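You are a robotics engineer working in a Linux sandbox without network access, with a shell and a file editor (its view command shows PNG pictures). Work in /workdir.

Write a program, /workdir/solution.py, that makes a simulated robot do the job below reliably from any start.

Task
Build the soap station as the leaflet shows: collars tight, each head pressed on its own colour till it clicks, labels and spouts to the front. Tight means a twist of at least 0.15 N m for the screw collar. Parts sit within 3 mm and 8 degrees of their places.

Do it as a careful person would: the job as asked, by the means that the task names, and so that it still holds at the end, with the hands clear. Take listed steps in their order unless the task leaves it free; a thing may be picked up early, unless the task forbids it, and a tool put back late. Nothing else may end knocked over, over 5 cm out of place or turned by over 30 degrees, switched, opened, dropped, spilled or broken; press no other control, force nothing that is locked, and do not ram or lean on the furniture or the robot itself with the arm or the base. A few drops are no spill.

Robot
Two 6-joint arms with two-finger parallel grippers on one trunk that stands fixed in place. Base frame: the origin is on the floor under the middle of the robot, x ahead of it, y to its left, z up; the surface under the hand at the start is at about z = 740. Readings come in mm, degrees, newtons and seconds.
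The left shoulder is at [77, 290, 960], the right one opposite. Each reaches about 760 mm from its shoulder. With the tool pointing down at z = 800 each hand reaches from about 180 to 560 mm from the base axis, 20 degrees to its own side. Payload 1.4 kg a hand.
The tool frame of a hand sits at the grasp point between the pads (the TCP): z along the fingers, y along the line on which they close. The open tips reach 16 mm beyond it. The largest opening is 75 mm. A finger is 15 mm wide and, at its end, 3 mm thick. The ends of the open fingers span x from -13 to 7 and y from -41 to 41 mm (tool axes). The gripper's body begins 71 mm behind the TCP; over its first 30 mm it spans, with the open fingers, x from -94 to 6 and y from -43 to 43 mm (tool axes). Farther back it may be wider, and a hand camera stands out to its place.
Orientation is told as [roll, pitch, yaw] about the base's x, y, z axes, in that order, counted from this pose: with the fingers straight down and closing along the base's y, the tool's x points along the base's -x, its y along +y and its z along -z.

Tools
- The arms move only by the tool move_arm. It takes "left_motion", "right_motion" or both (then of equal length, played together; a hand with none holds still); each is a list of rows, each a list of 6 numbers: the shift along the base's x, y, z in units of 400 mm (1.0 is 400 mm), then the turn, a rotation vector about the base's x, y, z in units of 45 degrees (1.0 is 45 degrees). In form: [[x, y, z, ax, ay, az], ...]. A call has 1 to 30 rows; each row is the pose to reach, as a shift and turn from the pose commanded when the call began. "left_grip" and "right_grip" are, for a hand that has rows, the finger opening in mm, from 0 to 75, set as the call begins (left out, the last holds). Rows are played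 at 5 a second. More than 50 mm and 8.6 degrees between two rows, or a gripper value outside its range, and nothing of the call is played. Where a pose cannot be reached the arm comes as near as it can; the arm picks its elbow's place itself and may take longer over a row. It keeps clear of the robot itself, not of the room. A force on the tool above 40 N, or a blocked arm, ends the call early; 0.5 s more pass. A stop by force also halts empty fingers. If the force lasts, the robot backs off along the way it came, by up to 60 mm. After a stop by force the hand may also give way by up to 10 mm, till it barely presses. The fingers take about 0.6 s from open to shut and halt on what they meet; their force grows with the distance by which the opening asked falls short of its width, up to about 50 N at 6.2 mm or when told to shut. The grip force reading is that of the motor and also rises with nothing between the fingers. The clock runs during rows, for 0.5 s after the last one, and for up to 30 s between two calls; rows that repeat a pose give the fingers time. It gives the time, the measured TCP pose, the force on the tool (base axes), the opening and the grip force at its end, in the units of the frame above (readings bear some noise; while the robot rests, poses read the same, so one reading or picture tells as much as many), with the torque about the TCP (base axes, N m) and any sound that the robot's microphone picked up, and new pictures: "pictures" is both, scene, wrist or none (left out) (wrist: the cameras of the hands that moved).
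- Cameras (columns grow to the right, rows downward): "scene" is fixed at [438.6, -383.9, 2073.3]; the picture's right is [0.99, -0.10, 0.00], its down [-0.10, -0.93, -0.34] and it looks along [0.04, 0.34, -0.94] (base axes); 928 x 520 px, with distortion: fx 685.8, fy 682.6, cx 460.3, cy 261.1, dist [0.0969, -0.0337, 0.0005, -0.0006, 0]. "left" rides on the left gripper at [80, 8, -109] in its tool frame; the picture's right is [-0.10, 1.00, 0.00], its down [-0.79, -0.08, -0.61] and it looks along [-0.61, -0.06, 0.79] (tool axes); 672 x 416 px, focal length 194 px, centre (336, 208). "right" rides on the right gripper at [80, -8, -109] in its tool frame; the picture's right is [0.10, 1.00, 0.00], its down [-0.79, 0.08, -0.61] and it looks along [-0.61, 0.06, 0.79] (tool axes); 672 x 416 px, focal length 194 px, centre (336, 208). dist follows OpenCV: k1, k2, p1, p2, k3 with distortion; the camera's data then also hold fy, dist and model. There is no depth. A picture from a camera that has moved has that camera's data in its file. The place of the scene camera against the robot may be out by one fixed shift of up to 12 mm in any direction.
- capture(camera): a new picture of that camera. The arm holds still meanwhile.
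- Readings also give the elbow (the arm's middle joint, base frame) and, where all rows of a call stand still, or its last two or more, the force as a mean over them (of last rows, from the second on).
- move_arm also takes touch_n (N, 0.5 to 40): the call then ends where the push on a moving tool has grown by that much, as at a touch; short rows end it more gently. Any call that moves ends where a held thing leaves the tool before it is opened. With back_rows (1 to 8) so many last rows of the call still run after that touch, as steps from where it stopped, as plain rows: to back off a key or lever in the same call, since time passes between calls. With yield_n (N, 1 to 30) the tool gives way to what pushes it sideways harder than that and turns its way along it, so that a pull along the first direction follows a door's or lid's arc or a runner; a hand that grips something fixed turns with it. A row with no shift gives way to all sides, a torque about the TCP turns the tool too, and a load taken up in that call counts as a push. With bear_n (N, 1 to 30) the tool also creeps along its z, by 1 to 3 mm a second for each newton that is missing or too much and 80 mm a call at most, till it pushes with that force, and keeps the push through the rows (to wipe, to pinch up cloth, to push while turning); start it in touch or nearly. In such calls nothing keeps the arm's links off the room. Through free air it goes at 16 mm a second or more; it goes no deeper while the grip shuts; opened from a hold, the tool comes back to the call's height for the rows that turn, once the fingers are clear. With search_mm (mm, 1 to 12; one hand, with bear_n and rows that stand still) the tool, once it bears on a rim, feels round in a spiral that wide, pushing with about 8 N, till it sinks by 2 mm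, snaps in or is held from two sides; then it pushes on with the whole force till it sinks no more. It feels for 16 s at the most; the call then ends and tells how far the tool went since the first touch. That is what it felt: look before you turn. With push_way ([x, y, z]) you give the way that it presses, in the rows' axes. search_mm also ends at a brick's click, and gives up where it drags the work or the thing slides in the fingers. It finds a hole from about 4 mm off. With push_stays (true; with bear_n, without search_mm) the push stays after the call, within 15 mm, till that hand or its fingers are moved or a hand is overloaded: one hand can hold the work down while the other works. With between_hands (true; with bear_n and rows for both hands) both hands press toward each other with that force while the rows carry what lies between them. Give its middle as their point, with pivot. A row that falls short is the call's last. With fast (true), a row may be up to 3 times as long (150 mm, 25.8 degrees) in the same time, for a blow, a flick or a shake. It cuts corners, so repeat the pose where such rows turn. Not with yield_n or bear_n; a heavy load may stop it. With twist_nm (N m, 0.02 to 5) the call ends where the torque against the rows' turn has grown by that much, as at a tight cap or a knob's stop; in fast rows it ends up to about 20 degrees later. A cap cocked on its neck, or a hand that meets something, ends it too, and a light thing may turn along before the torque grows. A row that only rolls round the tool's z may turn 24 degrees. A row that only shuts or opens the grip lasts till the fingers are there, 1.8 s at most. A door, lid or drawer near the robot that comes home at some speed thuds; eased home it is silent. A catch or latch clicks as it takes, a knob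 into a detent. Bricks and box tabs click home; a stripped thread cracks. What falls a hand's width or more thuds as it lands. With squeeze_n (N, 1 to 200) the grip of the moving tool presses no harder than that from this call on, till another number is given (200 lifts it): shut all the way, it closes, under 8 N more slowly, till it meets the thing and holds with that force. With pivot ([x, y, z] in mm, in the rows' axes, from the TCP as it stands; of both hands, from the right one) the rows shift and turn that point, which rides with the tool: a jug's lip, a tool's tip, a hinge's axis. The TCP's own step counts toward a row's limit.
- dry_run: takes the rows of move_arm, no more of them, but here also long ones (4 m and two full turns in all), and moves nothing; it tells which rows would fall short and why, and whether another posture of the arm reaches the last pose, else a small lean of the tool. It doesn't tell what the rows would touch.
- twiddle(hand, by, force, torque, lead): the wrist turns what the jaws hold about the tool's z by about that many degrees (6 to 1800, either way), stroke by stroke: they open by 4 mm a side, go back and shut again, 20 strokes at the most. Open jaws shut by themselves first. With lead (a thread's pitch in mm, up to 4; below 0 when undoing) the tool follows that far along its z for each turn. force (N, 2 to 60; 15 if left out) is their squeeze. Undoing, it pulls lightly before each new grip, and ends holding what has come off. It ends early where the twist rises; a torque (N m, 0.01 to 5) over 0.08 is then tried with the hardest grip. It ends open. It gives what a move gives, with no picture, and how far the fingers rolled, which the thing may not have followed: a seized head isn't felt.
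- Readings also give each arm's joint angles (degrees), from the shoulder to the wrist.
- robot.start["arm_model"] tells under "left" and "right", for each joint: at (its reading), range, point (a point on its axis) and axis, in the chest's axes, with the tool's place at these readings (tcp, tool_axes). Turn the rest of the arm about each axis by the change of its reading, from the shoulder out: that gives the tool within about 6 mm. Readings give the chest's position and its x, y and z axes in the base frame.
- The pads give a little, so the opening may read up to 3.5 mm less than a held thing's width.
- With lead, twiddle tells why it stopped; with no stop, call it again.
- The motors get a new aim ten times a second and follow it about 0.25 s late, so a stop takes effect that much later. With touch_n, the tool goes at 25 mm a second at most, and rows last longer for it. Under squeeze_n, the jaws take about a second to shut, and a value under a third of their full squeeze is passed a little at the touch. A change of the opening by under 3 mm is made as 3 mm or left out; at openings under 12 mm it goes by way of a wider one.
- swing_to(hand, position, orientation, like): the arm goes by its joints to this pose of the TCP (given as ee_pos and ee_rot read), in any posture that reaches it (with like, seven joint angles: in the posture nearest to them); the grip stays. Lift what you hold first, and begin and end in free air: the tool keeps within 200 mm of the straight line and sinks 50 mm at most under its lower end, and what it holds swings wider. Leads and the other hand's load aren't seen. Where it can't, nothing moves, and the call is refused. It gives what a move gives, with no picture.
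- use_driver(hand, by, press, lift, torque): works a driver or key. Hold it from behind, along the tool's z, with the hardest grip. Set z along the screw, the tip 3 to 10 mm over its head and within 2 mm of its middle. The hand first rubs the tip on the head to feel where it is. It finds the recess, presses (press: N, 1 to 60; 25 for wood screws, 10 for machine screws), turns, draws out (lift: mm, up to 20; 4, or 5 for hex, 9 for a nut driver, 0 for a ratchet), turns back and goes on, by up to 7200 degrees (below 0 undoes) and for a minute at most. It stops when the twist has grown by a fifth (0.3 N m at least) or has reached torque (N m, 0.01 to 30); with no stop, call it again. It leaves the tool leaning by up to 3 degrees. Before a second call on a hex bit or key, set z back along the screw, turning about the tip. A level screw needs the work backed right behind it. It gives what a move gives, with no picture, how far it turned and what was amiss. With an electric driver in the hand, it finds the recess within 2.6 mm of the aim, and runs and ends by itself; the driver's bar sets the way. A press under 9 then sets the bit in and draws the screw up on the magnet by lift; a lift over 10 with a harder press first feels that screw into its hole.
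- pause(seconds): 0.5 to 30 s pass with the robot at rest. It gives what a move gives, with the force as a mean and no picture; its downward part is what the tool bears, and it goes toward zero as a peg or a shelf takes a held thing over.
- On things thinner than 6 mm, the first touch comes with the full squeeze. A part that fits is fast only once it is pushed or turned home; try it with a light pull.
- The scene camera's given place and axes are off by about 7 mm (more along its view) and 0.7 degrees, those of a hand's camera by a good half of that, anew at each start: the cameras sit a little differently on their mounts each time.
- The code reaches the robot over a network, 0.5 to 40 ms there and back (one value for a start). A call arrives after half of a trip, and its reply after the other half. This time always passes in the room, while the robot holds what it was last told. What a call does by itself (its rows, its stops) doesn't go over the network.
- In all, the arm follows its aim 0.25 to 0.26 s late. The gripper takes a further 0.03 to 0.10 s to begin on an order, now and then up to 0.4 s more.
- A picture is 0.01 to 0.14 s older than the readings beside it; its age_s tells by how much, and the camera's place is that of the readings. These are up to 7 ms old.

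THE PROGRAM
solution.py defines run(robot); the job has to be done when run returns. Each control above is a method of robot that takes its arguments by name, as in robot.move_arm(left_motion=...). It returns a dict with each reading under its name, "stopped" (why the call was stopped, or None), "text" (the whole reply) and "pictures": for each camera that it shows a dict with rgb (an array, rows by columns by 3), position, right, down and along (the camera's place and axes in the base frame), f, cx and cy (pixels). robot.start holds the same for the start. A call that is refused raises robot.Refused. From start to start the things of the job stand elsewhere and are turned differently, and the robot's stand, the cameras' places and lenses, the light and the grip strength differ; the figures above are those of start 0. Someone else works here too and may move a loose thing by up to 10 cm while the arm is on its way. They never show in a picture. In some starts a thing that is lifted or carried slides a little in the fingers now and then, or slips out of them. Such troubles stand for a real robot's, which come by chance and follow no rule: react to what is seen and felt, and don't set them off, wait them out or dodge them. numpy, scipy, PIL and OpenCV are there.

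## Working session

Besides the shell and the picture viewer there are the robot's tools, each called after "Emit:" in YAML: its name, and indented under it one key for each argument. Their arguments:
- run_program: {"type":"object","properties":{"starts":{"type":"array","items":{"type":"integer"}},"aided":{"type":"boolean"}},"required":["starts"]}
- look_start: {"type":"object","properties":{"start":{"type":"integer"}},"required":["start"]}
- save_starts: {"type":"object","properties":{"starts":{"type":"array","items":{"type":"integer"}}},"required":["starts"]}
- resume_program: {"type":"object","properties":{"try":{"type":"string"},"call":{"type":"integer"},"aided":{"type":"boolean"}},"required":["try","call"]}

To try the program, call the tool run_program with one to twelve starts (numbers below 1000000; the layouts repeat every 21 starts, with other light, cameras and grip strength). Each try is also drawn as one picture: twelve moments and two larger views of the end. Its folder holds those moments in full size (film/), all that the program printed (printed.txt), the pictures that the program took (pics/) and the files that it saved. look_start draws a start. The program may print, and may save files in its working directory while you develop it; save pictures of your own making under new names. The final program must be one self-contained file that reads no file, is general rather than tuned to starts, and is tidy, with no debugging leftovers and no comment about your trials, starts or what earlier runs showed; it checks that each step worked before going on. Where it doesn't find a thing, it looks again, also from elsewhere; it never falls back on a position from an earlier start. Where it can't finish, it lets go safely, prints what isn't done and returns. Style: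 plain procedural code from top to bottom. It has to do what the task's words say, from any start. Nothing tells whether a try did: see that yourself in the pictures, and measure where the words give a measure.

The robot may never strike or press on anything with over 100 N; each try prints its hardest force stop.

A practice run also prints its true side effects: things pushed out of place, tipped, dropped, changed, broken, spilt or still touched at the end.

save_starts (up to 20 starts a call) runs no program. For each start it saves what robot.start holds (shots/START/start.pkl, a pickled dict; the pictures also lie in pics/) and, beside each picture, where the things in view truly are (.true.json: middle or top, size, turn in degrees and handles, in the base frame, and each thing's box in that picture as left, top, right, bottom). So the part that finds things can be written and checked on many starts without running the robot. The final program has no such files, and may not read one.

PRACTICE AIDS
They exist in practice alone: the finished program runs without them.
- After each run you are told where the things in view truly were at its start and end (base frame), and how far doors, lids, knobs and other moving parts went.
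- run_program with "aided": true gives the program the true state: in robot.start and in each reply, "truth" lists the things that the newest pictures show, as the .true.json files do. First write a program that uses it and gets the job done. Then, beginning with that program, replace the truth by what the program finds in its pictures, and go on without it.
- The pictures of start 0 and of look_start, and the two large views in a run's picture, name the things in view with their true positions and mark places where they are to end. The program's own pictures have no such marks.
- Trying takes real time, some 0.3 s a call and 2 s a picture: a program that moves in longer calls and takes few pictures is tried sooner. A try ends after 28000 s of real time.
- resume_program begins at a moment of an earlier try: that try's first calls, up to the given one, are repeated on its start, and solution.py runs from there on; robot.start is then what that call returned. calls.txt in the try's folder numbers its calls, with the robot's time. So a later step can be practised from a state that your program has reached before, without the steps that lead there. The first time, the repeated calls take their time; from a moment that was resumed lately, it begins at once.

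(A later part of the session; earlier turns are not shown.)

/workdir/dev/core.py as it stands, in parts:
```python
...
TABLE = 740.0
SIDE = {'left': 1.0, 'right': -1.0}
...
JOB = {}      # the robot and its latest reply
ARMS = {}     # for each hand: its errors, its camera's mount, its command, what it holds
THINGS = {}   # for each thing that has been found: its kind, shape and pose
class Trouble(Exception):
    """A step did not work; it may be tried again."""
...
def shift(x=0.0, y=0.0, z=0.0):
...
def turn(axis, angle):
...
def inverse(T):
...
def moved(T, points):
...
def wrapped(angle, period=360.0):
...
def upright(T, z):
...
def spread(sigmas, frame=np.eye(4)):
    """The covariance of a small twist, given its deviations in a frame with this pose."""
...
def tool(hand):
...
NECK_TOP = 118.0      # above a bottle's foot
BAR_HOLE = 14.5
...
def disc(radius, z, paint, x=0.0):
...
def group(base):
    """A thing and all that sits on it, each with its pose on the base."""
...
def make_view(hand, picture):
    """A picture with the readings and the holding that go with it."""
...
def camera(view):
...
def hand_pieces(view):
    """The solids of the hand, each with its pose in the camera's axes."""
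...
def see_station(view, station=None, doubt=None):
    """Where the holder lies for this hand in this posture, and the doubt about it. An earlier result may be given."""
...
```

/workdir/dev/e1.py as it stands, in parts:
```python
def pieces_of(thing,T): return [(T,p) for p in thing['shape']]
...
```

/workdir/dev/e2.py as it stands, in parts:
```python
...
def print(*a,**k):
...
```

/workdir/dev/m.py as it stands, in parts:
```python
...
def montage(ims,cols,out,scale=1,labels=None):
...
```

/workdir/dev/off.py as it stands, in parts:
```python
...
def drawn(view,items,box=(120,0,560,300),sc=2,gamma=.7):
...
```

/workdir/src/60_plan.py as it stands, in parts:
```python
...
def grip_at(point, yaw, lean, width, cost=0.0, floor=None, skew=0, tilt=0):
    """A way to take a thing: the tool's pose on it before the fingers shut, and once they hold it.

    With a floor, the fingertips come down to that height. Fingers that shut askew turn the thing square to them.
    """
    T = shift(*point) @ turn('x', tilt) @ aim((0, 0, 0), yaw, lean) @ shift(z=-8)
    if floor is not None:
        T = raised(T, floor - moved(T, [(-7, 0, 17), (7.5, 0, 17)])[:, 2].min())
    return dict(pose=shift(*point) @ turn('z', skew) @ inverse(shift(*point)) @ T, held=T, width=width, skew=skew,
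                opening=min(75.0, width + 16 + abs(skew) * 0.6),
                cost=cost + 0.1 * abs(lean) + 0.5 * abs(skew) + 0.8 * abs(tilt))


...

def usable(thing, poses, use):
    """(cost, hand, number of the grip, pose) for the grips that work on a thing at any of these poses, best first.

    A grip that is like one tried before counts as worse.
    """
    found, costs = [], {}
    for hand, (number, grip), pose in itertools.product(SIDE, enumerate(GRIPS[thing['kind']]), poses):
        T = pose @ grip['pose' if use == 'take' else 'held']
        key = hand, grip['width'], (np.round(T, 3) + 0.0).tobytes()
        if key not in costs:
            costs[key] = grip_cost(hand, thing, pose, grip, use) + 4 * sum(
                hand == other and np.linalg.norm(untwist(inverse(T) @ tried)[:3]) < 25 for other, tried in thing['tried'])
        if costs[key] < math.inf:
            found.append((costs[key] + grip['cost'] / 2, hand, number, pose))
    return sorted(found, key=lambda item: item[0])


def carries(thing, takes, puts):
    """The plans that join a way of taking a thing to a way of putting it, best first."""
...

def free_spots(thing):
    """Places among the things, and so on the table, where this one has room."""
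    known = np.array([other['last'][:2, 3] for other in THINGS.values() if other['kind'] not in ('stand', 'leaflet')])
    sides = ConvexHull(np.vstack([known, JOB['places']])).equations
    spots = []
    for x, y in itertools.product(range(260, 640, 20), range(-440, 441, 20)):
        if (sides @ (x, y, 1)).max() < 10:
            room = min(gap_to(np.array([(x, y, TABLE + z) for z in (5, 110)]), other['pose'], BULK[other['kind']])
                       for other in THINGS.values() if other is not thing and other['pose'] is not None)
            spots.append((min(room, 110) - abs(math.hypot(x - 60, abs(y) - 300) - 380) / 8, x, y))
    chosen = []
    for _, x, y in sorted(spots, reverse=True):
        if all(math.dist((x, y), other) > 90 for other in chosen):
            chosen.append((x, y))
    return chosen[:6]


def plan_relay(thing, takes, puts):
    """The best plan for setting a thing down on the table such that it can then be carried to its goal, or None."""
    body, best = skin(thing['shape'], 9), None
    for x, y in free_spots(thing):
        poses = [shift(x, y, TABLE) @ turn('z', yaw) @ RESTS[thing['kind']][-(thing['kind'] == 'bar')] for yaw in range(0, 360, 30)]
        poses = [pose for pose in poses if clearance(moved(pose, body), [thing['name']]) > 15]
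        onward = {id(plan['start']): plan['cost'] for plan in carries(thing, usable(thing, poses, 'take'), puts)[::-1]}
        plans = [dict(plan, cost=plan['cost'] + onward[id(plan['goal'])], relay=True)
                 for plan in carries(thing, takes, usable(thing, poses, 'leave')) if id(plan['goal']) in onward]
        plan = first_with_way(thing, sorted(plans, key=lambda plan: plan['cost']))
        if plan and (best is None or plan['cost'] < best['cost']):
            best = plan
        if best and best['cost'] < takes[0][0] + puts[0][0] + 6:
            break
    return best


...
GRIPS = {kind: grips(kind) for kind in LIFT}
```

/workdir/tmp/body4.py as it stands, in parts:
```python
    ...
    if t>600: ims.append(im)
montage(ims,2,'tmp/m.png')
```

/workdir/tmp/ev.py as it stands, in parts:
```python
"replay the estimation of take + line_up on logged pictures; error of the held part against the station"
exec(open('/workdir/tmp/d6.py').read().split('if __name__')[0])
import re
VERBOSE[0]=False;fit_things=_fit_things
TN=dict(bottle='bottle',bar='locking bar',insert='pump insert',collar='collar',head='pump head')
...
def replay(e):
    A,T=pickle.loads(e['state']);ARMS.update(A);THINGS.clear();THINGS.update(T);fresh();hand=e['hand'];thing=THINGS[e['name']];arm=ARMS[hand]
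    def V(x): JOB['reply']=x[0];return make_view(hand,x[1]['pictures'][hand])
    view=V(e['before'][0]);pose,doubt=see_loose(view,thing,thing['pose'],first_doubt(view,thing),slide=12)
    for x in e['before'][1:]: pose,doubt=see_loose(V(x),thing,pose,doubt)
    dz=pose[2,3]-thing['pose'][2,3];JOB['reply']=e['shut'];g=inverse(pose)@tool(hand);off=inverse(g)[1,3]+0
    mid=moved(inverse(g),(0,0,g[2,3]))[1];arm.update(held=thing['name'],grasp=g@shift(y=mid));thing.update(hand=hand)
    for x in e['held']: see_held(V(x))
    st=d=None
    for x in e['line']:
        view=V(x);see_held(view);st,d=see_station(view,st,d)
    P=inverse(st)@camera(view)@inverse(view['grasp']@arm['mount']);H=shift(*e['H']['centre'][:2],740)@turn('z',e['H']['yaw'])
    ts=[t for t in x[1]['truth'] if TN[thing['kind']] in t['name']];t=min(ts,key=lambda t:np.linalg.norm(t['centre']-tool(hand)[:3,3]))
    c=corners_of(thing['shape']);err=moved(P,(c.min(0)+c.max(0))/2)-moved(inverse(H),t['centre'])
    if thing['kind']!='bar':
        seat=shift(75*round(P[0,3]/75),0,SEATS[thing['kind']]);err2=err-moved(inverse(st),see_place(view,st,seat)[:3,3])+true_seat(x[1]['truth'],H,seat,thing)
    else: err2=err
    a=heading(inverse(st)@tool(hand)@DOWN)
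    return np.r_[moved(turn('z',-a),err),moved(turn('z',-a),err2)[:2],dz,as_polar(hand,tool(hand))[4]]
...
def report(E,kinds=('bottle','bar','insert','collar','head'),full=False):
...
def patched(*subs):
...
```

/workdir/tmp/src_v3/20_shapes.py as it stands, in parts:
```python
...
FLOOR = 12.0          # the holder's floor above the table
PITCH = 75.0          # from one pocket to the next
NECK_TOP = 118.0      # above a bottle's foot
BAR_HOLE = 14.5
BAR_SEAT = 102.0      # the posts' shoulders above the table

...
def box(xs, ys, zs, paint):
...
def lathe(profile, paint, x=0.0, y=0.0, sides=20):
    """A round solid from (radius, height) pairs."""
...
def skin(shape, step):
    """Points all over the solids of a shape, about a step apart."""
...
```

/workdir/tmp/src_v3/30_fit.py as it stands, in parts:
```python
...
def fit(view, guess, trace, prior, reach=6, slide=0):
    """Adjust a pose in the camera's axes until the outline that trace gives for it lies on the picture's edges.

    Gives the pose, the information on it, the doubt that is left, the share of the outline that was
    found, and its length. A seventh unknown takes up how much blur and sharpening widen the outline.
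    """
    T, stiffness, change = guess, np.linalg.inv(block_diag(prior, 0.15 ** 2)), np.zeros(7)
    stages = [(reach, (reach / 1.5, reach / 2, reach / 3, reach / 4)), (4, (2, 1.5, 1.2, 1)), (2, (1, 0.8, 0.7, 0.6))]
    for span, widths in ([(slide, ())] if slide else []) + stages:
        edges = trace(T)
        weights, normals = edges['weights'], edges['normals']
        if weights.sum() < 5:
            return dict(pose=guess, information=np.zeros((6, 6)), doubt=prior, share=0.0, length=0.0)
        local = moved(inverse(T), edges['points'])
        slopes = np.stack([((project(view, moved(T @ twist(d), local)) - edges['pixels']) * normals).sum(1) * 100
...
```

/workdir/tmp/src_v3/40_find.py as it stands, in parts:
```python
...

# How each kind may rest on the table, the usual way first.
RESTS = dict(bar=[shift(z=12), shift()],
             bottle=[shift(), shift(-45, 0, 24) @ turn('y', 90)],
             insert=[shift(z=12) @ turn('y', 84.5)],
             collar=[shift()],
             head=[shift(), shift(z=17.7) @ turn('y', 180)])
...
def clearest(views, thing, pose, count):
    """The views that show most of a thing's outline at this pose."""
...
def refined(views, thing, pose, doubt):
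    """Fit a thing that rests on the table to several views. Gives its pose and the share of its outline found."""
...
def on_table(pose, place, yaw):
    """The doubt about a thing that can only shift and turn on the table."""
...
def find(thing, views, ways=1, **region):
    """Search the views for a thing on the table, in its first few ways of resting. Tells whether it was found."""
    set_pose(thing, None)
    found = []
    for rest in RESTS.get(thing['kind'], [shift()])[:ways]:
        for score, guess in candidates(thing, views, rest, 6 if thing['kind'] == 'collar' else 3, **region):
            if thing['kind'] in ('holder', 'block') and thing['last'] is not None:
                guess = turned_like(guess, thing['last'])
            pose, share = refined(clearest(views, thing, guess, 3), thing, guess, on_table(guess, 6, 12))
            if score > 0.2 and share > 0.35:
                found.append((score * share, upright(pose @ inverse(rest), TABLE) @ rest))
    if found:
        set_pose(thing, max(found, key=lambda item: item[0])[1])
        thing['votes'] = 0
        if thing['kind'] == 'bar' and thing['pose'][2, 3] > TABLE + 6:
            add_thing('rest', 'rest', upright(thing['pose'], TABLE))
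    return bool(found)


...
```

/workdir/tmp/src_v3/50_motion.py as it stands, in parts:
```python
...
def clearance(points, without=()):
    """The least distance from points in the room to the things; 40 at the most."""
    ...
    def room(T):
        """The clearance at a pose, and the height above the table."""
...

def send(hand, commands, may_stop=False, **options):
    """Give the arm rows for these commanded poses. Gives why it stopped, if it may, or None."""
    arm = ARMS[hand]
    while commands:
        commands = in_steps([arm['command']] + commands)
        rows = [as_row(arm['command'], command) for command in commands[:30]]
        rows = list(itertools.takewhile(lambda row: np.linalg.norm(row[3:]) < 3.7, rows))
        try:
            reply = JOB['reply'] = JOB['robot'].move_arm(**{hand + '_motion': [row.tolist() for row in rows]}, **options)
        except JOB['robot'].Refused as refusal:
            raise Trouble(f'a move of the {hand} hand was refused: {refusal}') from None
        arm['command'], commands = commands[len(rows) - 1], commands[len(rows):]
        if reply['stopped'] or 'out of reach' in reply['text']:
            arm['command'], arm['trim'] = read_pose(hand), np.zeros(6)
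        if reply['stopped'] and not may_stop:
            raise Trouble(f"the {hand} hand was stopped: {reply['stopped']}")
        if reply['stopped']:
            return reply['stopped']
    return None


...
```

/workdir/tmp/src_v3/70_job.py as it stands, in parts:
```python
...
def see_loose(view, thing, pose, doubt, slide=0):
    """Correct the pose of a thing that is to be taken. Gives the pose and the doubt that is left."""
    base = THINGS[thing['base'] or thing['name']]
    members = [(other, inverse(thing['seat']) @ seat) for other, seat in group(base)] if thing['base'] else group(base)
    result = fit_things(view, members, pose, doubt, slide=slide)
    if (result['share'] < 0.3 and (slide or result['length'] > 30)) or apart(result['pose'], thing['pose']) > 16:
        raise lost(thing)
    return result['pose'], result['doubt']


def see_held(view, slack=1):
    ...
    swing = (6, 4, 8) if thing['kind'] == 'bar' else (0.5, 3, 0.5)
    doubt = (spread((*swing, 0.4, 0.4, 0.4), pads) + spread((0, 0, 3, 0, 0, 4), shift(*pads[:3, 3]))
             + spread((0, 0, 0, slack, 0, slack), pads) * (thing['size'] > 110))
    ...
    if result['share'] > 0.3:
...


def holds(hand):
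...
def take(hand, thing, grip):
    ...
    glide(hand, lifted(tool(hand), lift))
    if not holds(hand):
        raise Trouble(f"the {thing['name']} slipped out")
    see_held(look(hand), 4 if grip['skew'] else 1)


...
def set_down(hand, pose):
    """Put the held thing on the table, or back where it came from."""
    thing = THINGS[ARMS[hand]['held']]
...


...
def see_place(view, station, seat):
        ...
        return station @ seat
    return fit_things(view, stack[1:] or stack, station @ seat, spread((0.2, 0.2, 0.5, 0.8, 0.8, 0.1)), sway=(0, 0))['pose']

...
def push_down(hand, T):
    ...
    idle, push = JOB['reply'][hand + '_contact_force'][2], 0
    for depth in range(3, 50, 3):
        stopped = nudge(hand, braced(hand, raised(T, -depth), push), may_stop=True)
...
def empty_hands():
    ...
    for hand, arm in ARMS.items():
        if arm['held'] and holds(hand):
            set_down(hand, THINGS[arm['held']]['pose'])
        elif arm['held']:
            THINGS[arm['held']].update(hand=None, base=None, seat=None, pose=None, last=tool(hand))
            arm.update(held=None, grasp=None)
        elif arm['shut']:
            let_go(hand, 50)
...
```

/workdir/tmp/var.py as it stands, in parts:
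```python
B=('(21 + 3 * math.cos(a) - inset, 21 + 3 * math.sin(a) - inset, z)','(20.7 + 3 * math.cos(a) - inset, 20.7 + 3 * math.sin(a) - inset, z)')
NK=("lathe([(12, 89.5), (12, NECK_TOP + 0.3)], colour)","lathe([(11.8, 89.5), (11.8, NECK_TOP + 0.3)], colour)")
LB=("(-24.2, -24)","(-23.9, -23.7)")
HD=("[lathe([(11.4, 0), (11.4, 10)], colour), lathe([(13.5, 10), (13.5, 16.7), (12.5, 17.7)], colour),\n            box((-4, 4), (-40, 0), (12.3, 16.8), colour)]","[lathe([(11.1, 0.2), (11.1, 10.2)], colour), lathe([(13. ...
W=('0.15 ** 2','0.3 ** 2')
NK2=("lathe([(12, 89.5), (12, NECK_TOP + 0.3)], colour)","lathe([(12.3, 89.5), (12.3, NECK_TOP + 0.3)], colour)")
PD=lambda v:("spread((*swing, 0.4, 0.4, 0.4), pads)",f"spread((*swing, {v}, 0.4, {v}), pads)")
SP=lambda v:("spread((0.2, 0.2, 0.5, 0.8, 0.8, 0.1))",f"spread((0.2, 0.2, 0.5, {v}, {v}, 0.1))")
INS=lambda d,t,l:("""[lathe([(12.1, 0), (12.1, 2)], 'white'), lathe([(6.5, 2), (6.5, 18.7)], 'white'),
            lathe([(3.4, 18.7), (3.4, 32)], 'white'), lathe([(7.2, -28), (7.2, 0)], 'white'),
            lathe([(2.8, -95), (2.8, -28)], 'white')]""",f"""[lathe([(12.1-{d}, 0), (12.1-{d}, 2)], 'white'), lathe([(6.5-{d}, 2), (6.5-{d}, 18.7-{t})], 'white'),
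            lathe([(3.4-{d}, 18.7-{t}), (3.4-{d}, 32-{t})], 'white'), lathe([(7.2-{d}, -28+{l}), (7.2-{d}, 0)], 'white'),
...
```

```bash
cd /workdir; cat > tmp/o3.py <<'E'
exec(open('tmp/var.py').read());patched(B,LB,HD,PD(2))
ims=[]
for e in [e for e in E if (e['run'][-2:],e['n']) in (('77',275),('94',709),('84',211))]:
    replay(e);hand=e['hand'];x=e['line'][-1];JOB['reply']=x[0];v=make_view(hand,x[1]['pictures'][hand]);th=THINGS[e['name']]
    T=inverse(ARMS[hand]['grasp']@ARMS[hand]['mount']);st,d=see_station(v);H=inverse(camera(v))@st
    ims.append(drawn(v,[(pieces_of(th,T),hand_pieces(v)),([(H@P,p) for t,P in group(THINGS['holder']) for p in t['shape']],hand_pieces(v)+pieces_of(th,T))],(260,0,420,260),4))
montage(ims,3,'tmp/m.png')
E
python tmp/ev.py "exec(open('tmp/o3.py').read())"
```

```text
(no output)
```

View /workdir/tmp/m.png

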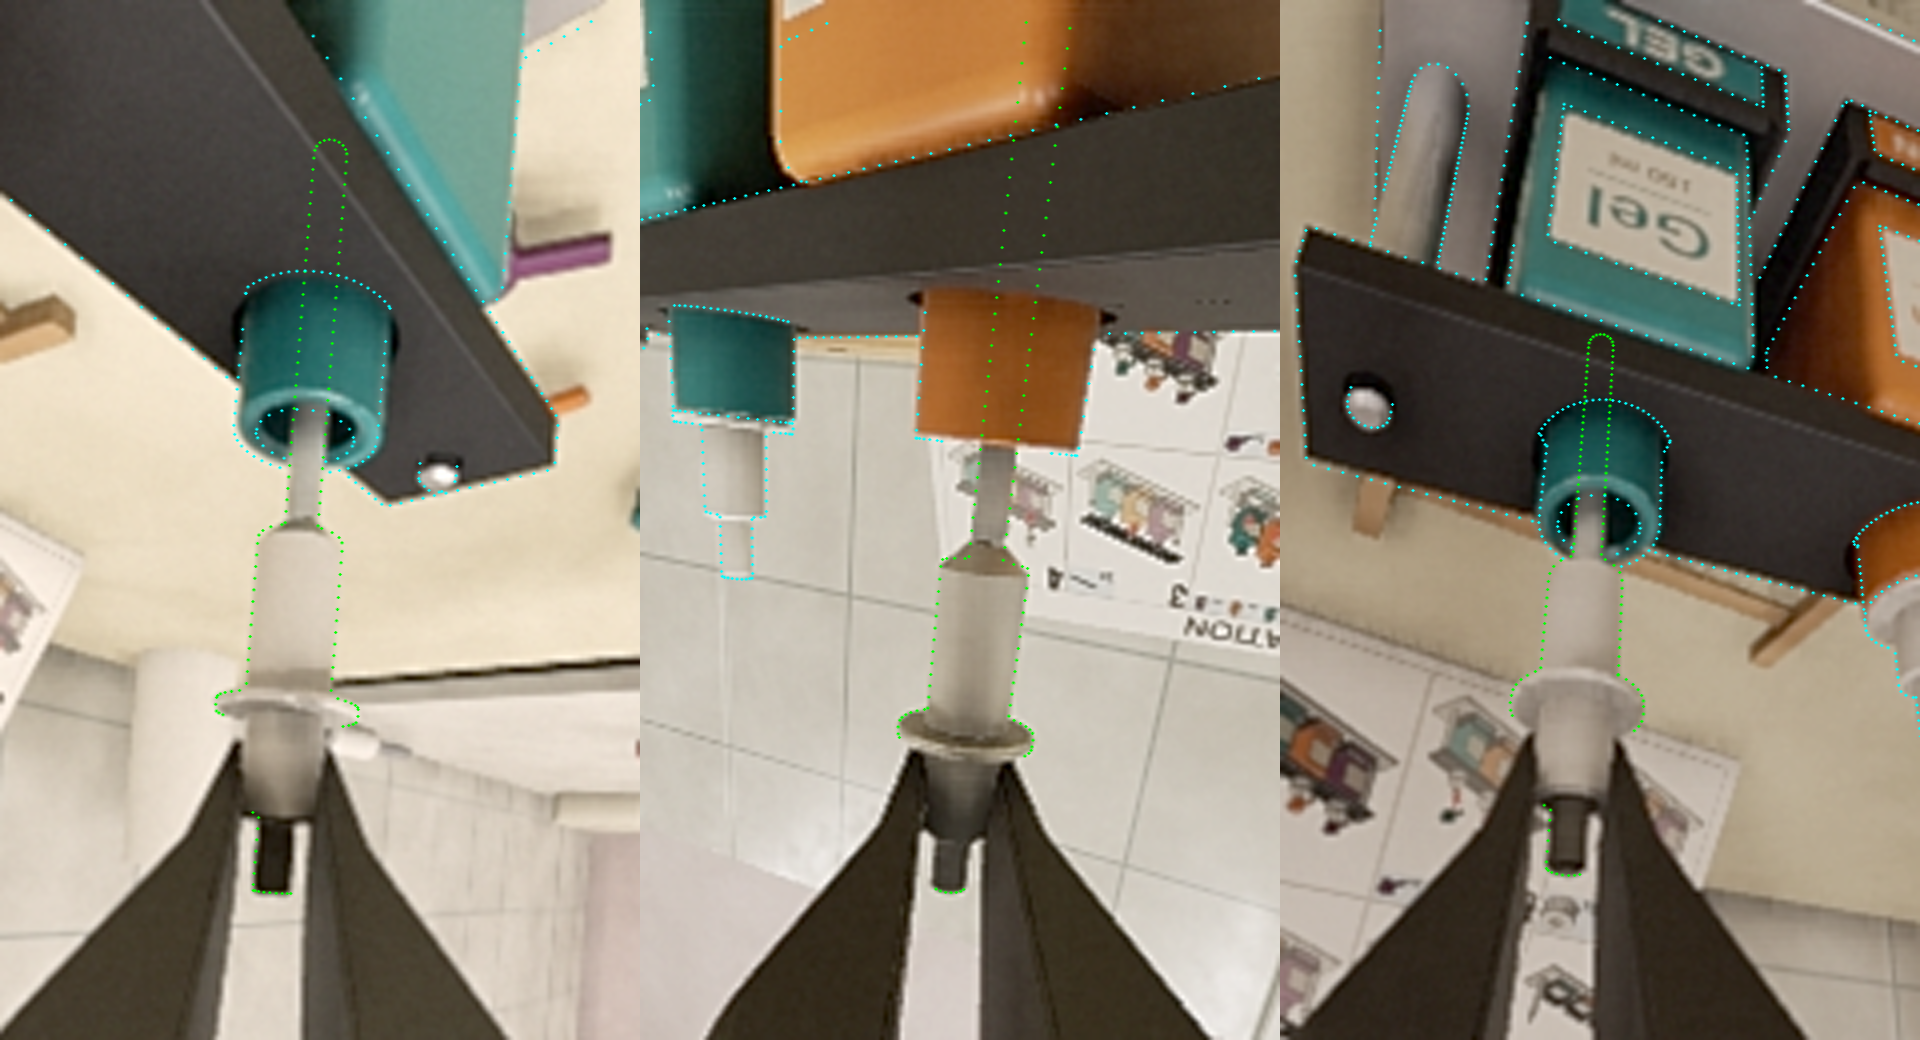

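```bash
cd /workdir; export OMP_NUM_THREADS=1; python - <<'E'
p='src/20_shapes.py';s=open(p).read()
def rep(a,b):
    global s
    assert a in s,a;s=s.replace(a,b)
rep('(21 + 3 * math.cos(a) - inset, 21 + 3 * math.sin(a) - inset, z)','(20.7 + 3 * math.cos(a) - inset, 20.7 + 3 * math.sin(a) - inset, z)')
rep("(-24.2, -24)","(-23.9, -23.7)")
rep("""[lathe([(11.4, 0), (11.4, 10)], colour), lathe([(13.5, 10), (13.5, 16.7), (12.5, 17.7)], colour),
            box((-4, 4), (-40, 0), (12.3, 16.8), colour)]""","""[lathe([(11.1, 0.2), (11.1, 10.2)], colour), lathe([(13.2, 10.2), (13.2, 16.5), (12.2, 17.5)], colour),
            box((-3.8, 3.8), (-39.7, 0), (12.4, 16.7), colour)]""")
rep("""[lathe([(12.1, 0), (12.1, 2)], 'white'), lathe([(6.5, 2), (6.5, 18.7)], 'white'),
            lathe([(3.4, 18.7), (3.4, 32)], 'white'), lathe([(7.2, -28), (7.2, 0)], 'white'),
            lathe([(2.8, -95), (2.8, -28)], 'white')]""","""[lathe([(11.9, 0), (11.9, 2)], 'white'), lathe([(6.35, 2), (6.35, 18)], 'white'),
            lathe([(3.25, 18), (3.25, 31.4)], 'white'), lathe([(2.7, -31), (7, -26.5), (7, 0)], 'white'),
            lathe([(2.7, -95), (2.7, -31)], 'white')]""")
open(p,'w').write(s)
p='tmp/ev.py';s=open(p).read()
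rep("    for x in e['line']:\n","    for x in e['line'][:LAST[0]]:\n");rep("VERBOSE[0]=False;","VERBOSE[0]=False;LAST=[9];")
open(p,'w').write(s)
E
python build.py dev/aid.py dev/e1.py dev/e2.py
(python tmp/ev.py "exec(open('tmp/var.py').read())
for v in (.4,1,2):
  print(v);patched(PD(v),SP(.5))
  for LAST[0] in (1,9): report(E,['insert'])" > tmp/o1.txt 2>&1 &); python tmp/ev.py "exec(open('tmp/var.py').read())
for v in ((PD(1),SP(.5)),(PD(1),SP(.5),W)): patched(*v);report(E)" > tmp/o2.txt 2>&1; sleep 3; cat tmp/o1.txt; echo; cat tmp/o2.txt
```

```text
0.4
insert  18 mean [ 0.03 -0.42  0.05  0.65 -0.21  0.67] sd [1.79 0.85 1.22 1.77 0.69 1.74] max [3.84 1.73 2.35 4.19 1.73 3.56]
insert  18 mean [-0.52 -0.59 -0.26  0.29 -0.26  0.67] sd [1.81 1.04 0.76 1.73 0.41 1.74] max [3.8  3.76 1.66 4.21 0.89 3.56]
1
insert  18 mean [ 0.24 -0.42  0.08  0.86 -0.2   0.67] sd [1.6  0.85 1.23 1.53 0.69 1.74] max [3.95 1.73 2.39 4.28 1.73 3.56]
insert  18 mean [-0.11 -0.56 -0.18  0.73 -0.37  0.67] sd [1.83 1.02 0.8  1.6  0.78 1.74] max [4.06 3.71 1.74 4.64 3.12 3.56]
2
insert  18 mean [ 0.48 -0.42  0.1   1.1  -0.2   0.67] sd [1.53 0.84 1.26 1.39 0.69 1.74] max [4.06 1.74 2.51 4.4  1.74 3.56]
insert  18 mean [ 0.22 -0.53 -0.14  1.06 -0.34  0.67] sd [1.95 1.   0.86 1.63 0.78 1.74] max [4.42 3.62 1.88 5.   3.03 3.56]

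bottle  29 mean [ 0.58 -0.22 -0.04  0.58 -0.22 -0.48] sd [1.02 0.66 0.71 1.02 0.66 1.7 ] max [2.79 1.39 1.74 2.79 1.39 3.48]
bar      3 mean [ 2.56 -0.47 -0.7   2.56 -0.47  0.89] sd [0.92 0.94 0.64 0.92 0.94 1.65] max [3.85 1.54 1.3  3.85 1.54 3.13]
insert  18 mean [-0.11 -0.56 -0.18  0.73 -0.37  0.67] sd [1.83 1.02 0.8  1.6  0.78 1.74] max [4.06 3.71 1.74 4.64 3.12 3.56]
collar  18 mean [ 0.39 -0.34 -0.33  0.48  0.07  1.33] sd [0.96 0.72 0.6  1.13 0.91 0.97] max [2.18 1.65 1.6  3.11 2.61 2.76]
head    17 mean [-0.21 -0.15 -0.55  0.12 -0.03  0.25] sd [1.19 0.84 0.82 1.07 0.51 1.39] max [2.98 2.16 2.49 2.1  1.2  3.93]
bottle  29 mean [ 0.81 -0.21 -0.19  0.81 -0.21 -0.58] sd [1.03 0.66 0.85 1.03 0.66 1.74] max [2.66 1.44 2.28 2.66 1.44 3.49]
bar      3 mean [ 2.53 -0.44 -0.69  2.53 -0.44  0.86] sd [0.98 0.91 0.66 0.98 0.91 1.66] max [3.91 1.51 1.43 3.91 1.51 3.12]
insert  18 mean [-0.19 -0.58 -0.28  0.73 -0.39  0.69] sd [1.84 1.03 0.79 1.62 0.8  1.74] max [3.96 3.79 1.73 4.37 3.25 3.54]
collar  18 mean [ 0.33 -0.35 -0.33  0.41  0.07  1.26] sd [0.99 0.73 0.62 1.19 0.93 0.93] max [2.12 1.58 1.47 2.91 2.64 2.73]
head    17 mean [ 0.12 -0.16 -1.29  0.43 -0.04 -0.15] sd [0.93 0.83 0.9  0.86 0.52 1.17] max [2.2  2.19 3.21 2.08 1.23 2.17]
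```

```bash
cd /workdir; export OMP_NUM_THREADS=1; python - <<'E'
def edit(p,*prs):
    s=open(p).read()
    for a,b in prs:
        assert a in s,a;s=s.replace(a,b)
    open(p,'w').write(s)
edit('src/70_job.py',("spread((*swing, 0.4, 0.4, 0.4), pads)","spread((*swing, 0.8, 0.4, 0.8), pads)"),("spread((0.2, 0.2, 0.5, 0.8, 0.8, 0.1))","spread((0.2, 0.2, 0.5, 0.6, 0.6, 0.1))"))
edit('src/30_fit.py',("0.15 ** 2","0.25 ** 2"))
open('tmp/ed.py','w').write('''def edit(p,*prs):
    s=open(p).read()
    for a,b in prs:
        assert s.count(a)==1,(s.count(a),a);s=s.replace(a,b)
    open(p,'w').write(s)
''')
edit('tmp/ev.py',(" or 'bar' in name and abs(float(re.findall(r\"[-\\d.]+\",rest.split('in thing')[1])[0])%180)>1: continue"," or 'bar' in name and abs(wrapped(float(re.findall(r\"[-\\d.]+\",rest.split('in thing')[1])[0]),180))>0.7: continue"))
E
python build.py dev/aid.py dev/e1.py dev/e2.py
cat > tmp/o3.py <<'E'
BW=lambda w,t,h:("(-21, 21), (0, 10.9))), 'black',\n                  holes=[(x, BAR_HOLE)",f"(-{w}, {w}), (0, {t}))), 'black',\n                  holes=[(x, {h})")
for v in ((21,10.9,14.5),(20.6,10.9,14.5),(21,10.9,15),(20.6,10.9,15)):
    print(v);patched(BW(*v));report(E,['bar'],True)
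patched();ims=[]
for e in [e for e in E if e['name']=='bar']:
    replay(e);hand=e['hand'];x=e['line'][0];JOB['reply']=x[0];v=make_view(hand,x[1]['pictures'][hand]);th=THINGS[e['name']]
    T=inverse(ARMS[hand]['grasp']@ARMS[hand]['mount']);st,d=see_station(v);H=inverse(camera(v))@st
    ims.append(drawn(v,[(pieces_of(th,T),hand_pieces(v)),([(H@P,p) for t,P in group(THINGS['holder']) for p in t['shape']],hand_pieces(v)+pieces_of(th,T))],(230,0,450,260),3,.5))
montage(ims,3,'tmp/m.png')
E
python tmp/ev.py "exec(open('tmp/o3.py').read())"
```

```text
(21, 10.9, 14.5)
    _start63 133 bar [ 3.9  0.7 -1.4  3.9  0.7  0.3 30.6]
    start102 137 bar [ 1.7 -1.5  0.2  1.7 -1.5  3.1 29.5]
    _start84 138 bar [ 2.1 -0.6 -0.9  2.1 -0.6 -0.8 30.1]
bar      3 mean [ 2.56 -0.46 -0.72  2.56 -0.46  0.87] sd [0.95 0.92 0.67 0.95 0.92 1.66] max [3.89 1.51 1.4  3.89 1.51 3.12]
(20.6, 10.9, 14.5)
    _start63 133 bar [ 3.3  0.8 -0.9  3.3  0.8  0.9 30.6]
    start102 137 bar [ 1.  -1.5  0.7  1.  -1.5  3.6 29.5]
    _start84 138 bar [ 1.5 -0.5 -0.5  1.5 -0.5 -0.3 30.1]
bar      3 mean [ 1.9  -0.38 -0.22  1.9  -0.38  1.38] sd [0.98 0.95 0.69 0.98 0.95 1.64] max [3.26 1.48 0.9  3.26 1.48 3.59]
(21, 10.9, 15)
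    _start63 133 bar [ 4.5  0.6 -2.1  4.5  0.6 -0.4 30.6]
    start102 137 bar [ 2.5 -1.5 -1.1  2.5 -1.5  2.3 29.5]
    _start84 138 bar [ 2.9 -0.8 -2.6  2.9 -0.8 -1.6 30.1]
bar      3 mean [ 3.32 -0.56 -1.94  3.32 -0.56  0.11] sd [0.87 0.89 0.62 0.87 0.89 1.63] max [4.53 1.53 2.61 4.53 1.53 2.3 ]
(20.6, 10.9, 15)
    _start63 133 bar [ 3.9  0.7 -1.7  3.9  0.7  0.2 30.6]
    start102 137 bar [ 1.7 -1.5 -0.5  1.7 -1.5  2.8 29.5]
    _start84 138 bar [ 2.3 -0.7 -2.2  2.3 -0.7  0.1 30.1]
bar      3 mean [ 2.65 -0.49 -1.48  2.65 -0.49  1.04] sd [0.9  0.89 0.72 0.9  0.89 1.23] max [3.87 1.47 2.24 3.87 1.47 2.77]
```

View /workdir/tmp/m.png

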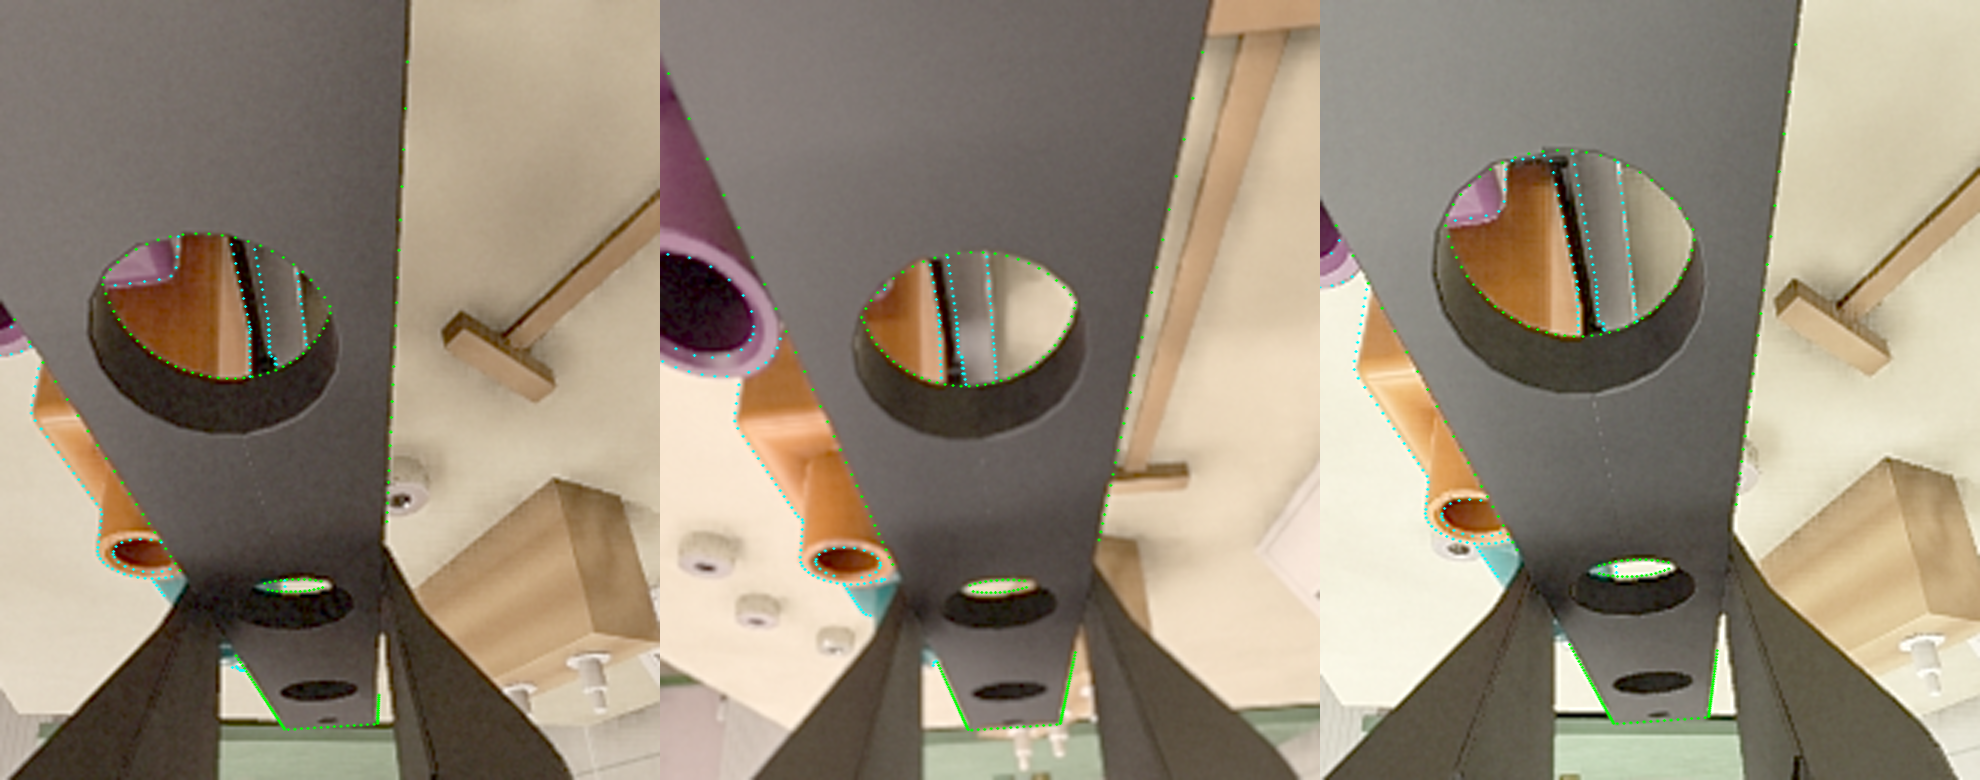

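```bash
cd /workdir; export OMP_NUM_THREADS=1; cat > tmp/var2.py <<'E'
BW=lambda w,t,h:("(-21, 21), (0, 10.9))), 'black',\n                  holes=[(x, BAR_HOLE)",f"(-{w}, {w}), (0, {t}))), 'black',\n                  holes=[(x, {h})")
NE=lambda r,b,t:("lathe([(12, 89.5), (12, NECK_TOP + 0.3)], colour), disc(8.2, NECK_TOP + 0.3, 'hole')",f"lathe([({r}, 89.5), ({r}, NECK_TOP + {t})], colour), disc({b}, NECK_TOP + {t}, 'hole')")
E
(python tmp/ev.py "exec(open('tmp/var2.py').read())
for v in ((12,8.2,.3),(12.3,8.2,.3),(12,8.5,.3),(12,8.2,.9)): print(v);patched(NE(*v));report(E,['bar','insert'])" > tmp/o1.txt 2>&1 &); python tmp/ev.py "exec(open('tmp/var2.py').read())
for v in ((21,10.9,14.2),(20.7,10.9,14.2),(20.7,10.4,14.2),(20.7,11.4,14.5)): print(v);patched(BW(*v));report(E,['bar'])
for v in ((12.2,8.4,.5),): print(v);patched(NE(*v),BW(20.7,10.9,14.3));report(E)" > tmp/o2.txt 2>&1; sleep 3; cat tmp/o1.txt; echo; cat tmp/o2.txt
```

```text
(12, 8.2, 0.3)
bar      3 mean [ 2.56 -0.46 -0.72  2.56 -0.46  0.87] sd [0.95 0.92 0.67 0.95 0.92 1.66] max [3.89 1.51 1.4  3.89 1.51 3.12]
insert  18 mean [-0.32 -0.59 -0.28  0.66 -0.39  0.69] sd [1.83 1.05 0.78 1.7  0.8  1.74] max [3.97 3.86 1.69 4.46 3.24 3.55]
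(12.3, 8.2, 0.3)
bar      3 mean [ 2.47 -0.51 -0.47  2.47 -0.51  0.87] sd [0.94 0.92 0.77 0.94 0.92 1.66] max [3.79 1.54 1.32 3.79 1.54 3.12]
insert  18 mean [-0.54 -0.55 -0.23  0.42 -0.36  0.69] sd [2.06 1.04 0.75 2.04 0.77 1.74] max [4.62 3.85 1.65 4.47 3.03 3.55]
(12, 8.5, 0.3)
bar      3 mean [ 2.21 -0.46 -0.44  2.21 -0.46  0.87] sd [0.93 0.87 0.61 0.93 0.87 1.66] max [3.51 1.54 1.25 3.51 1.54 3.12]
insert  18 mean [-0.34 -0.58 -0.27  0.64 -0.23  0.69] sd [1.85 1.04 0.78 1.69 0.4  1.74] max [3.99 3.78 1.68 4.49 0.84 3.55]
(12, 8.2, 0.9)
bar      3 mean [ 2.57 -0.49 -0.27  2.57 -0.49  0.87] sd [0.97 0.9  0.73 0.97 0.9  1.66] max [3.9  1.54 0.95 3.9  1.54 3.12]
insert  18 mean [-0.13 -0.45 -0.36  0.85 -0.19  0.69] sd [2.03 0.7  0.77 1.88 0.46 1.74] max [4.22 1.62 1.8  5.28 0.89 3.55]

(21, 10.9, 14.2)
bar      3 mean [ 2.28 -0.43 -0.37  2.28 -0.43  1.37] sd [0.88 0.94 0.62 0.88 0.94 1.66] max [3.5  1.46 0.95 3.5  1.46 3.63]
(20.7, 10.9, 14.2)
bar      3 mean [ 1.75 -0.38  0.06  1.75 -0.38  1.75] sd [0.91 0.94 0.68 0.91 0.94 1.65] max [3.01 1.45 0.98 3.01 1.45 4.  ]
(20.7, 10.4, 14.2)
bar      3 mean [ 1.69 -0.4   0.05  1.69 -0.4   1.94] sd [0.97 0.94 0.68 0.97 0.94 1.65] max [3.04 1.48 0.96 3.04 1.48 4.19]
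(20.7, 11.4, 14.5)
bar      3 mean [ 2.07 -0.37 -0.25  2.07 -0.37  1.06] sd [0.93 0.93 0.66 0.93 0.93 1.67] max [3.37 1.46 0.96 3.37 1.46 3.31]
(12.2, 8.4, 0.5)
bottle  29 mean [ 0.91 -0.24 -0.25  0.91 -0.24 -0.7 ] sd [1.02 0.65 0.81 1.02 0.65 1.75] max [3.09 1.5  2.24 3.09 1.5  3.46]
bar      3 mean [ 1.51 -0.46  0.49  1.51 -0.46  1.58] sd [0.99 0.89 0.79 0.99 0.89 1.66] max [2.91 1.47 1.47 2.91 1.47 3.84]
insert  18 mean [-0.25 -0.58 -0.2   0.72 -0.18  0.69] sd [1.85 0.91 0.75 1.83 0.44 1.74] max [3.85 3.13 1.64 4.   0.96 3.55]
collar  18 mean [ 0.38 -0.27 -0.4   0.44  0.09  1.28] sd [1.04 0.74 0.57 1.23 0.92 0.94] max [2.19 1.58 1.34 2.78 2.76 2.73]
head    17 mean [ 0.16 -0.16 -1.03  0.45 -0.04 -0.05] sd [0.96 0.83 0.85 0.88 0.51 1.2 ] max [2.21 2.15 3.01 2.13 1.2  2.62]
```

```bash
cd /workdir; export OMP_NUM_THREADS=1; python - <<'E'
exec(open('tmp/ed.py').read())
edit('src/20_shapes.py',("BAR_HOLE = 14.5\n","BAR_HOLE = 14.3\n"),("(-21, 21), (0, 10.9)","(-20.8, 20.8), (0, 10.9)"),("disc(8.2, NECK_TOP + 0.3, 'hole')","disc(8.5, NECK_TOP + 0.3, 'hole')"))
edit('src/40_find.py',("RESTS = dict(bar=[shift(z=12), shift()],","RESTS = dict(bar=[shift(z=12), shift(), shift(z=FLOOR + NECK_TOP - 5)],"),
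("# How each kind may rest on the table, the usual way first.","# How each kind may rest above the table, the usual way first. The bar lies on its rest, the table or the bottles."),
("""            pose, share = refined(clearest(views, thing, guess, 3), thing, guess, on_table(guess, 6, 12))
            if score > 0.2 and share > 0.35:
                found.append((score * share, upright(pose @ inverse(rest), TABLE) @ rest))
""","""            perched = rest[2, 3] > BAR_SEAT
            doubt = on_table(guess, 6, 12) + spread((8, 4, 0, 0, 0, 8)) * perched
            pose, share = refined(clearest(views, thing, guess, 3), thing, guess, doubt)
            if score > 0.2 and share > 0.35:
                found.append((score * share, pose if perched else upright(pose @ inverse(rest), TABLE) @ rest))
"""),
("if thing['kind'] == 'bar' and thing['pose'][2, 3] > TABLE + 6:","if thing['kind'] == 'bar' and abs(thing['pose'][2, 3] - TABLE - 12) < 1:"))
edit('src/50_motion.py',("""        if reply['stopped'] and not may_stop:
""","""        if arm['held'] and 'left the tool' in str(reply['stopped']):
            raise dropped(hand)
        if reply['stopped'] and not may_stop:
"""),
("def send(hand, commands",'''def dropped(hand):
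    """Note that a hand no longer holds its thing, and give the trouble to raise."""
    thing = THINGS[ARMS[hand]['held']]
    thing.update(hand=None, base=None, seat=None, pose=None, last=tool(hand))
    ARMS[hand].update(held=None, grasp=None)
    return Trouble(f"the {thing['name']} slipped out of the fingers")


def send(hand, commands'''))
edit('src/70_job.py',("""    if not holds(hand):
        raise Trouble(f"the {thing['name']} slipped out")
""","""    if not holds(hand):
        raise dropped(hand)
"""),
("""        if arm['held'] and holds(hand):
            set_down(hand, THINGS[arm['held']]['pose'])
        elif arm['held']:
            THINGS[arm['held']].update(hand=None, base=None, seat=None, pose=None, last=tool(hand))
            arm.update(held=None, grasp=None)
        elif arm['shut']:""","""        if arm['held'] and not holds(hand):
            raise dropped(hand)
        if arm['held']:
            set_down(hand, THINGS[arm['held']]['pose'])
        elif arm['shut']:"""),
("for depth in range(3, 50, 3):","for depth in range(3, 70, 3):"),
("(result['share'] < 0.3 and (slide","(result['share'] < 0.25 and (slide"),
('''"""Put the held thing on the table, or back where it came from."""''','''"""Put the held thing down on its way, or back where it came from."""'''))
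edit('src/60_plan.py',
("cost=cost + 0.1 * abs(lean) + 0.5 * abs(skew) + 0.8 * abs(tilt))","cost=cost + 0.1 * abs(lean) + 0.8 * abs(skew) + 0.8 * abs(tilt))"),
('''def usable(thing, poses, use):
    """(cost, hand, number of the grip, pose) for the grips that work on a thing at any of these poses, best first.

    A grip that is like one tried before counts as worse.
    """
    found, costs = [], {}
    for hand, (number, grip), pose in itertools.product(SIDE, enumerate(GRIPS[thing['kind']]), poses):
''','''def usable(thing, poses, use, among=None):
    """(cost, hand, number of the grip, pose) for the grips that work on a thing at any of these poses, best first.

    An earlier result may name the grips to choose among. A grip that is like one tried before counts as worse.
    """
    found, costs = [], {}
    choices = dict.fromkeys(item[1:3] for item in among) if among else itertools.product(SIDE, range(len(GRIPS[thing['kind']])))
    for (hand, number), pose in itertools.product(choices, poses):
        grip = GRIPS[thing['kind']][number]
'''),
('''def free_spots(thing):
    """Places among the things, and so on the table, where this one has room."""
''','''def free_spots(thing):
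    """For each of a few places where a thing can be set down, the poses that it may have there.

    They lie among the other things, and so on the table. The bar is laid on the bottles' necks, between its holes.
    """
    if thing['kind'] == 'bar':
        return [[THINGS['holder']['pose'] @ shift(x, 0, FLOOR + NECK_TOP) @ turn('z', yaw)
                 for x in (-PITCH / 2, PITCH / 2) for yaw in (0, 180)]]
'''),
('''    return chosen[:6]
''','''    body = skin(thing['shape'], 9)
    return [[pose for pose in (shift(x, y, TABLE) @ turn('z', yaw) @ RESTS[thing['kind']][0] for yaw in range(0, 360, 30))
             if clearance(moved(pose, body), [thing['name']]) > 15] for x, y in chosen[:6]]
'''),
('''    """The best plan for setting a thing down on the table such that it can then be carried to its goal, or None."""
    body, best = skin(thing['shape'], 9), None
    for x, y in free_spots(thing):
        poses = [shift(x, y, TABLE) @ turn('z', yaw) @ RESTS[thing['kind']][-(thing['kind'] == 'bar')] for yaw in range(0, 360, 30)]
        poses = [pose for pose in poses if clearance(moved(pose, body), [thing['name']]) > 15]
        onward = {id(plan['start']): plan['cost'] for plan in carries(thing, usable(thing, poses, 'take'), puts)[::-1]}
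        plans = [dict(plan, cost=plan['cost'] + onward[id(plan['goal'])], relay=True)
                 for plan in carries(thing, takes, usable(thing, poses, 'leave')) if id(plan['goal']) in onward]
''','''    """The best plan for setting a thing down such that it can then be carried to its goal, or None."""
    best = None
    for poses in free_spots(thing):
        onward = {id(plan['start']): plan['cost'] for plan in carries(thing, usable(thing, poses, 'take', puts), puts)[::-1]}
        plans = [dict(plan, cost=plan['cost'] + onward[id(plan['goal'])], relay=True)
                 for plan in carries(thing, takes, usable(thing, poses, 'leave', takes)) if id(plan['goal']) in onward]
'''))
E
python build.py dev/aid.py dev/e1.py dev/e2.py;(timeout 560 python tmp/pb.py 0 > tmp/pl0.txt 2>&1 &) ; timeout 560 python tmp/pb.py 1 > tmp/pl1.txt 2>&1; sleep 15; sort -n tmp/pl0.txt tmp/pl1.txt | cut -c1-230
```

```text
0 best fit 3 lean 15 x-2| L:9/30 28 s
1 best fit 3 lean 0 x0| L:6/0 28 s
2 best fit 4 lean 15 x-2| R*RELAY:18/50 to [459.   45.4] -87 L:6/15 158 s
3 best fit 3 lean 15 x-2| R:20/30s-10 17 s
4 best fit 3 lean 0 x0| L:6/15 29 s
5 best fit 4 lean 15 x-2| L*RELAY:27/45s18 to [492.5 114.9] -80 L:6/15 109 s
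6 best fit 3 lean 15 x-2| L*RELAY:17/45s10 to [433.2 108.7] -78 L:4/15 173 s
7 best fit 3 lean 15 x-2| L*RELAY:41/47t24s10 to [452.1  96. ] -81 L:4/15 151 s
8 best fit 4 lean 15 x-2| L*RELAY:14/50 to [466.1 -55. ] -99 R:6/15 159 s
9 best fit 3 lean 0 x0| R:4/15 31 s
11 best fit 4 lean 15 x-2| L:10/-30 21 s
13 best fit 3 lean 15 x-2| L:13/30 16 s
15 best fit 5 lean 15 x-2| R*RELAY:21/45s-10 to [473.3 -61.5] -91 R:8/15 170 s
```

```bash
cd /workdir; pkill -f pb.py; export OMP_NUM_THREADS=1; python - <<'E'
exec(open('tmp/ed.py').read())
edit('src/60_plan.py',("""    choices = dict.fromkeys(item[1:3] for item in among) if among else itertools.product(SIDE, range(len(GRIPS[thing['kind']])))
    for (hand, number), pose in itertools.product(choices, poses):
""","""    choices = list(itertools.product(SIDE, range(len(GRIPS[thing['kind']]))))
    if among:
        choices = list(dict.fromkeys(item[1:3] for item in among))[:100]
    for (hand, number), pose in itertools.product(choices, poses):
"""))
E
python build.py dev/aid.py dev/e1.py dev/e2.py; python -m cProfile -s cumtime tmp/pb.py 0 6 2>&1 | head -40 | cut -c1-150
```

```text
6 best fit 3 lean 15 x-2| L*RELAY:17/45s10 to [433.2 108.7] -78 L:4/15 80 s
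         4638346 function calls (4620592 primitive calls) in 81.366 seconds

   Ordered by: cumulative time

   ncalls  tottime  percall  cumtime  percall filename:lineno(function)
    535/1    0.036    0.000   81.372   81.372 {built-in method builtins.exec}
        1    0.001    0.001   81.372   81.372 pb.py:1(<module>)
        2    0.001    0.001   79.392   39.696 <string>:1482(plan_carry)
        7    0.100    0.014   79.160   11.309 <string>:1379(usable)
     6960    0.108    0.000   78.962    0.011 <string>:1357(grip_cost)
      879   64.126    0.073   72.678    0.083 <string>:343(skin)
     1069    0.029    0.000    6.621    0.006 _arraysetops_impl.py:145(unique)
     1069    0.378    0.000    6.446    0.006 _arraysetops_impl.py:348(_unique1d)
      879    5.944    0.007    5.944    0.007 {method 'argsort' of 'numpy.ndarray' objects}
     6372    0.457    0.000    5.942    0.001 <string>:872(clearance)
     1708    0.019    0.000    5.278    0.003 <string>:1347(room_cost)
        1    0.001    0.001    5.257    5.257 <string>:1467(plan_relay)
    35639    4.406    0.000    5.168    0.000 <string>:859(gap_to)
     6832    0.004    0.000    4.959    0.001 <string>:1351(<genexpr>)
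     6916    0.064    0.000    1.792    0.000 shape_base.py:220(vstack)
     6916    0.019    0.000    1.724    0.000 shape_base.py:80(atleast_2d)
    21639    1.701    0.000    1.701    0.000 {built-in method numpy.asanyarray}
       72    0.004    0.000    1.334    0.019 __init__.py:1(<module>)
        1    0.000    0.000    1.000    1.000 <string>:1(<module>)
        3    0.000    0.000    0.668    0.223 <string>:1430(first_with_way)
        3    0.000    0.000    0.668    0.223 <string>:1418(has_way)
       95    0.142    0.001    0.600    0.006 <string>:199(solid)
     6960    0.012    0.000    0.593    0.000 <string>:1342(reach_cost)
   159191    0.565    0.000    0.565    0.000 {method 'reduce' of 'numpy.ufunc' objects}
    14303    0.029    0.000    0.551    0.000 <string>:170(leeway)
    650/9    0.003    0.000    0.509    0.057 <frozen importlib._bootstrap>:1349(_find_and_load)
    648/9    0.002    0.000    0.509    0.057 <frozen importlib._bootstrap>:1304(_find_and_load_unlocked)
    621/9    0.002    0.000    0.507    0.056 <frozen importlib._bootstrap>:911(_load_unlocked)
    508/8    0.001    0.000    0.507    0.063 <frozen importlib._bootstrap_external>:1017(exec_module)
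  1531/21    0.002    0.000    0.505    0.024 <frozen importlib._bootstrap>:480(_call_with_frames_removed)
        1    0.000    0.000    0.498    0.498 <string>:2(setup)
       17    0.000    0.000    0.493    0.029 <string>:362(add_thing)
    14303    0.049    0.000    0.471    0.000 <string>:163(joints_for)
    45674    0.452    0.000    0.464    0.000 <string>:72(moved)
```

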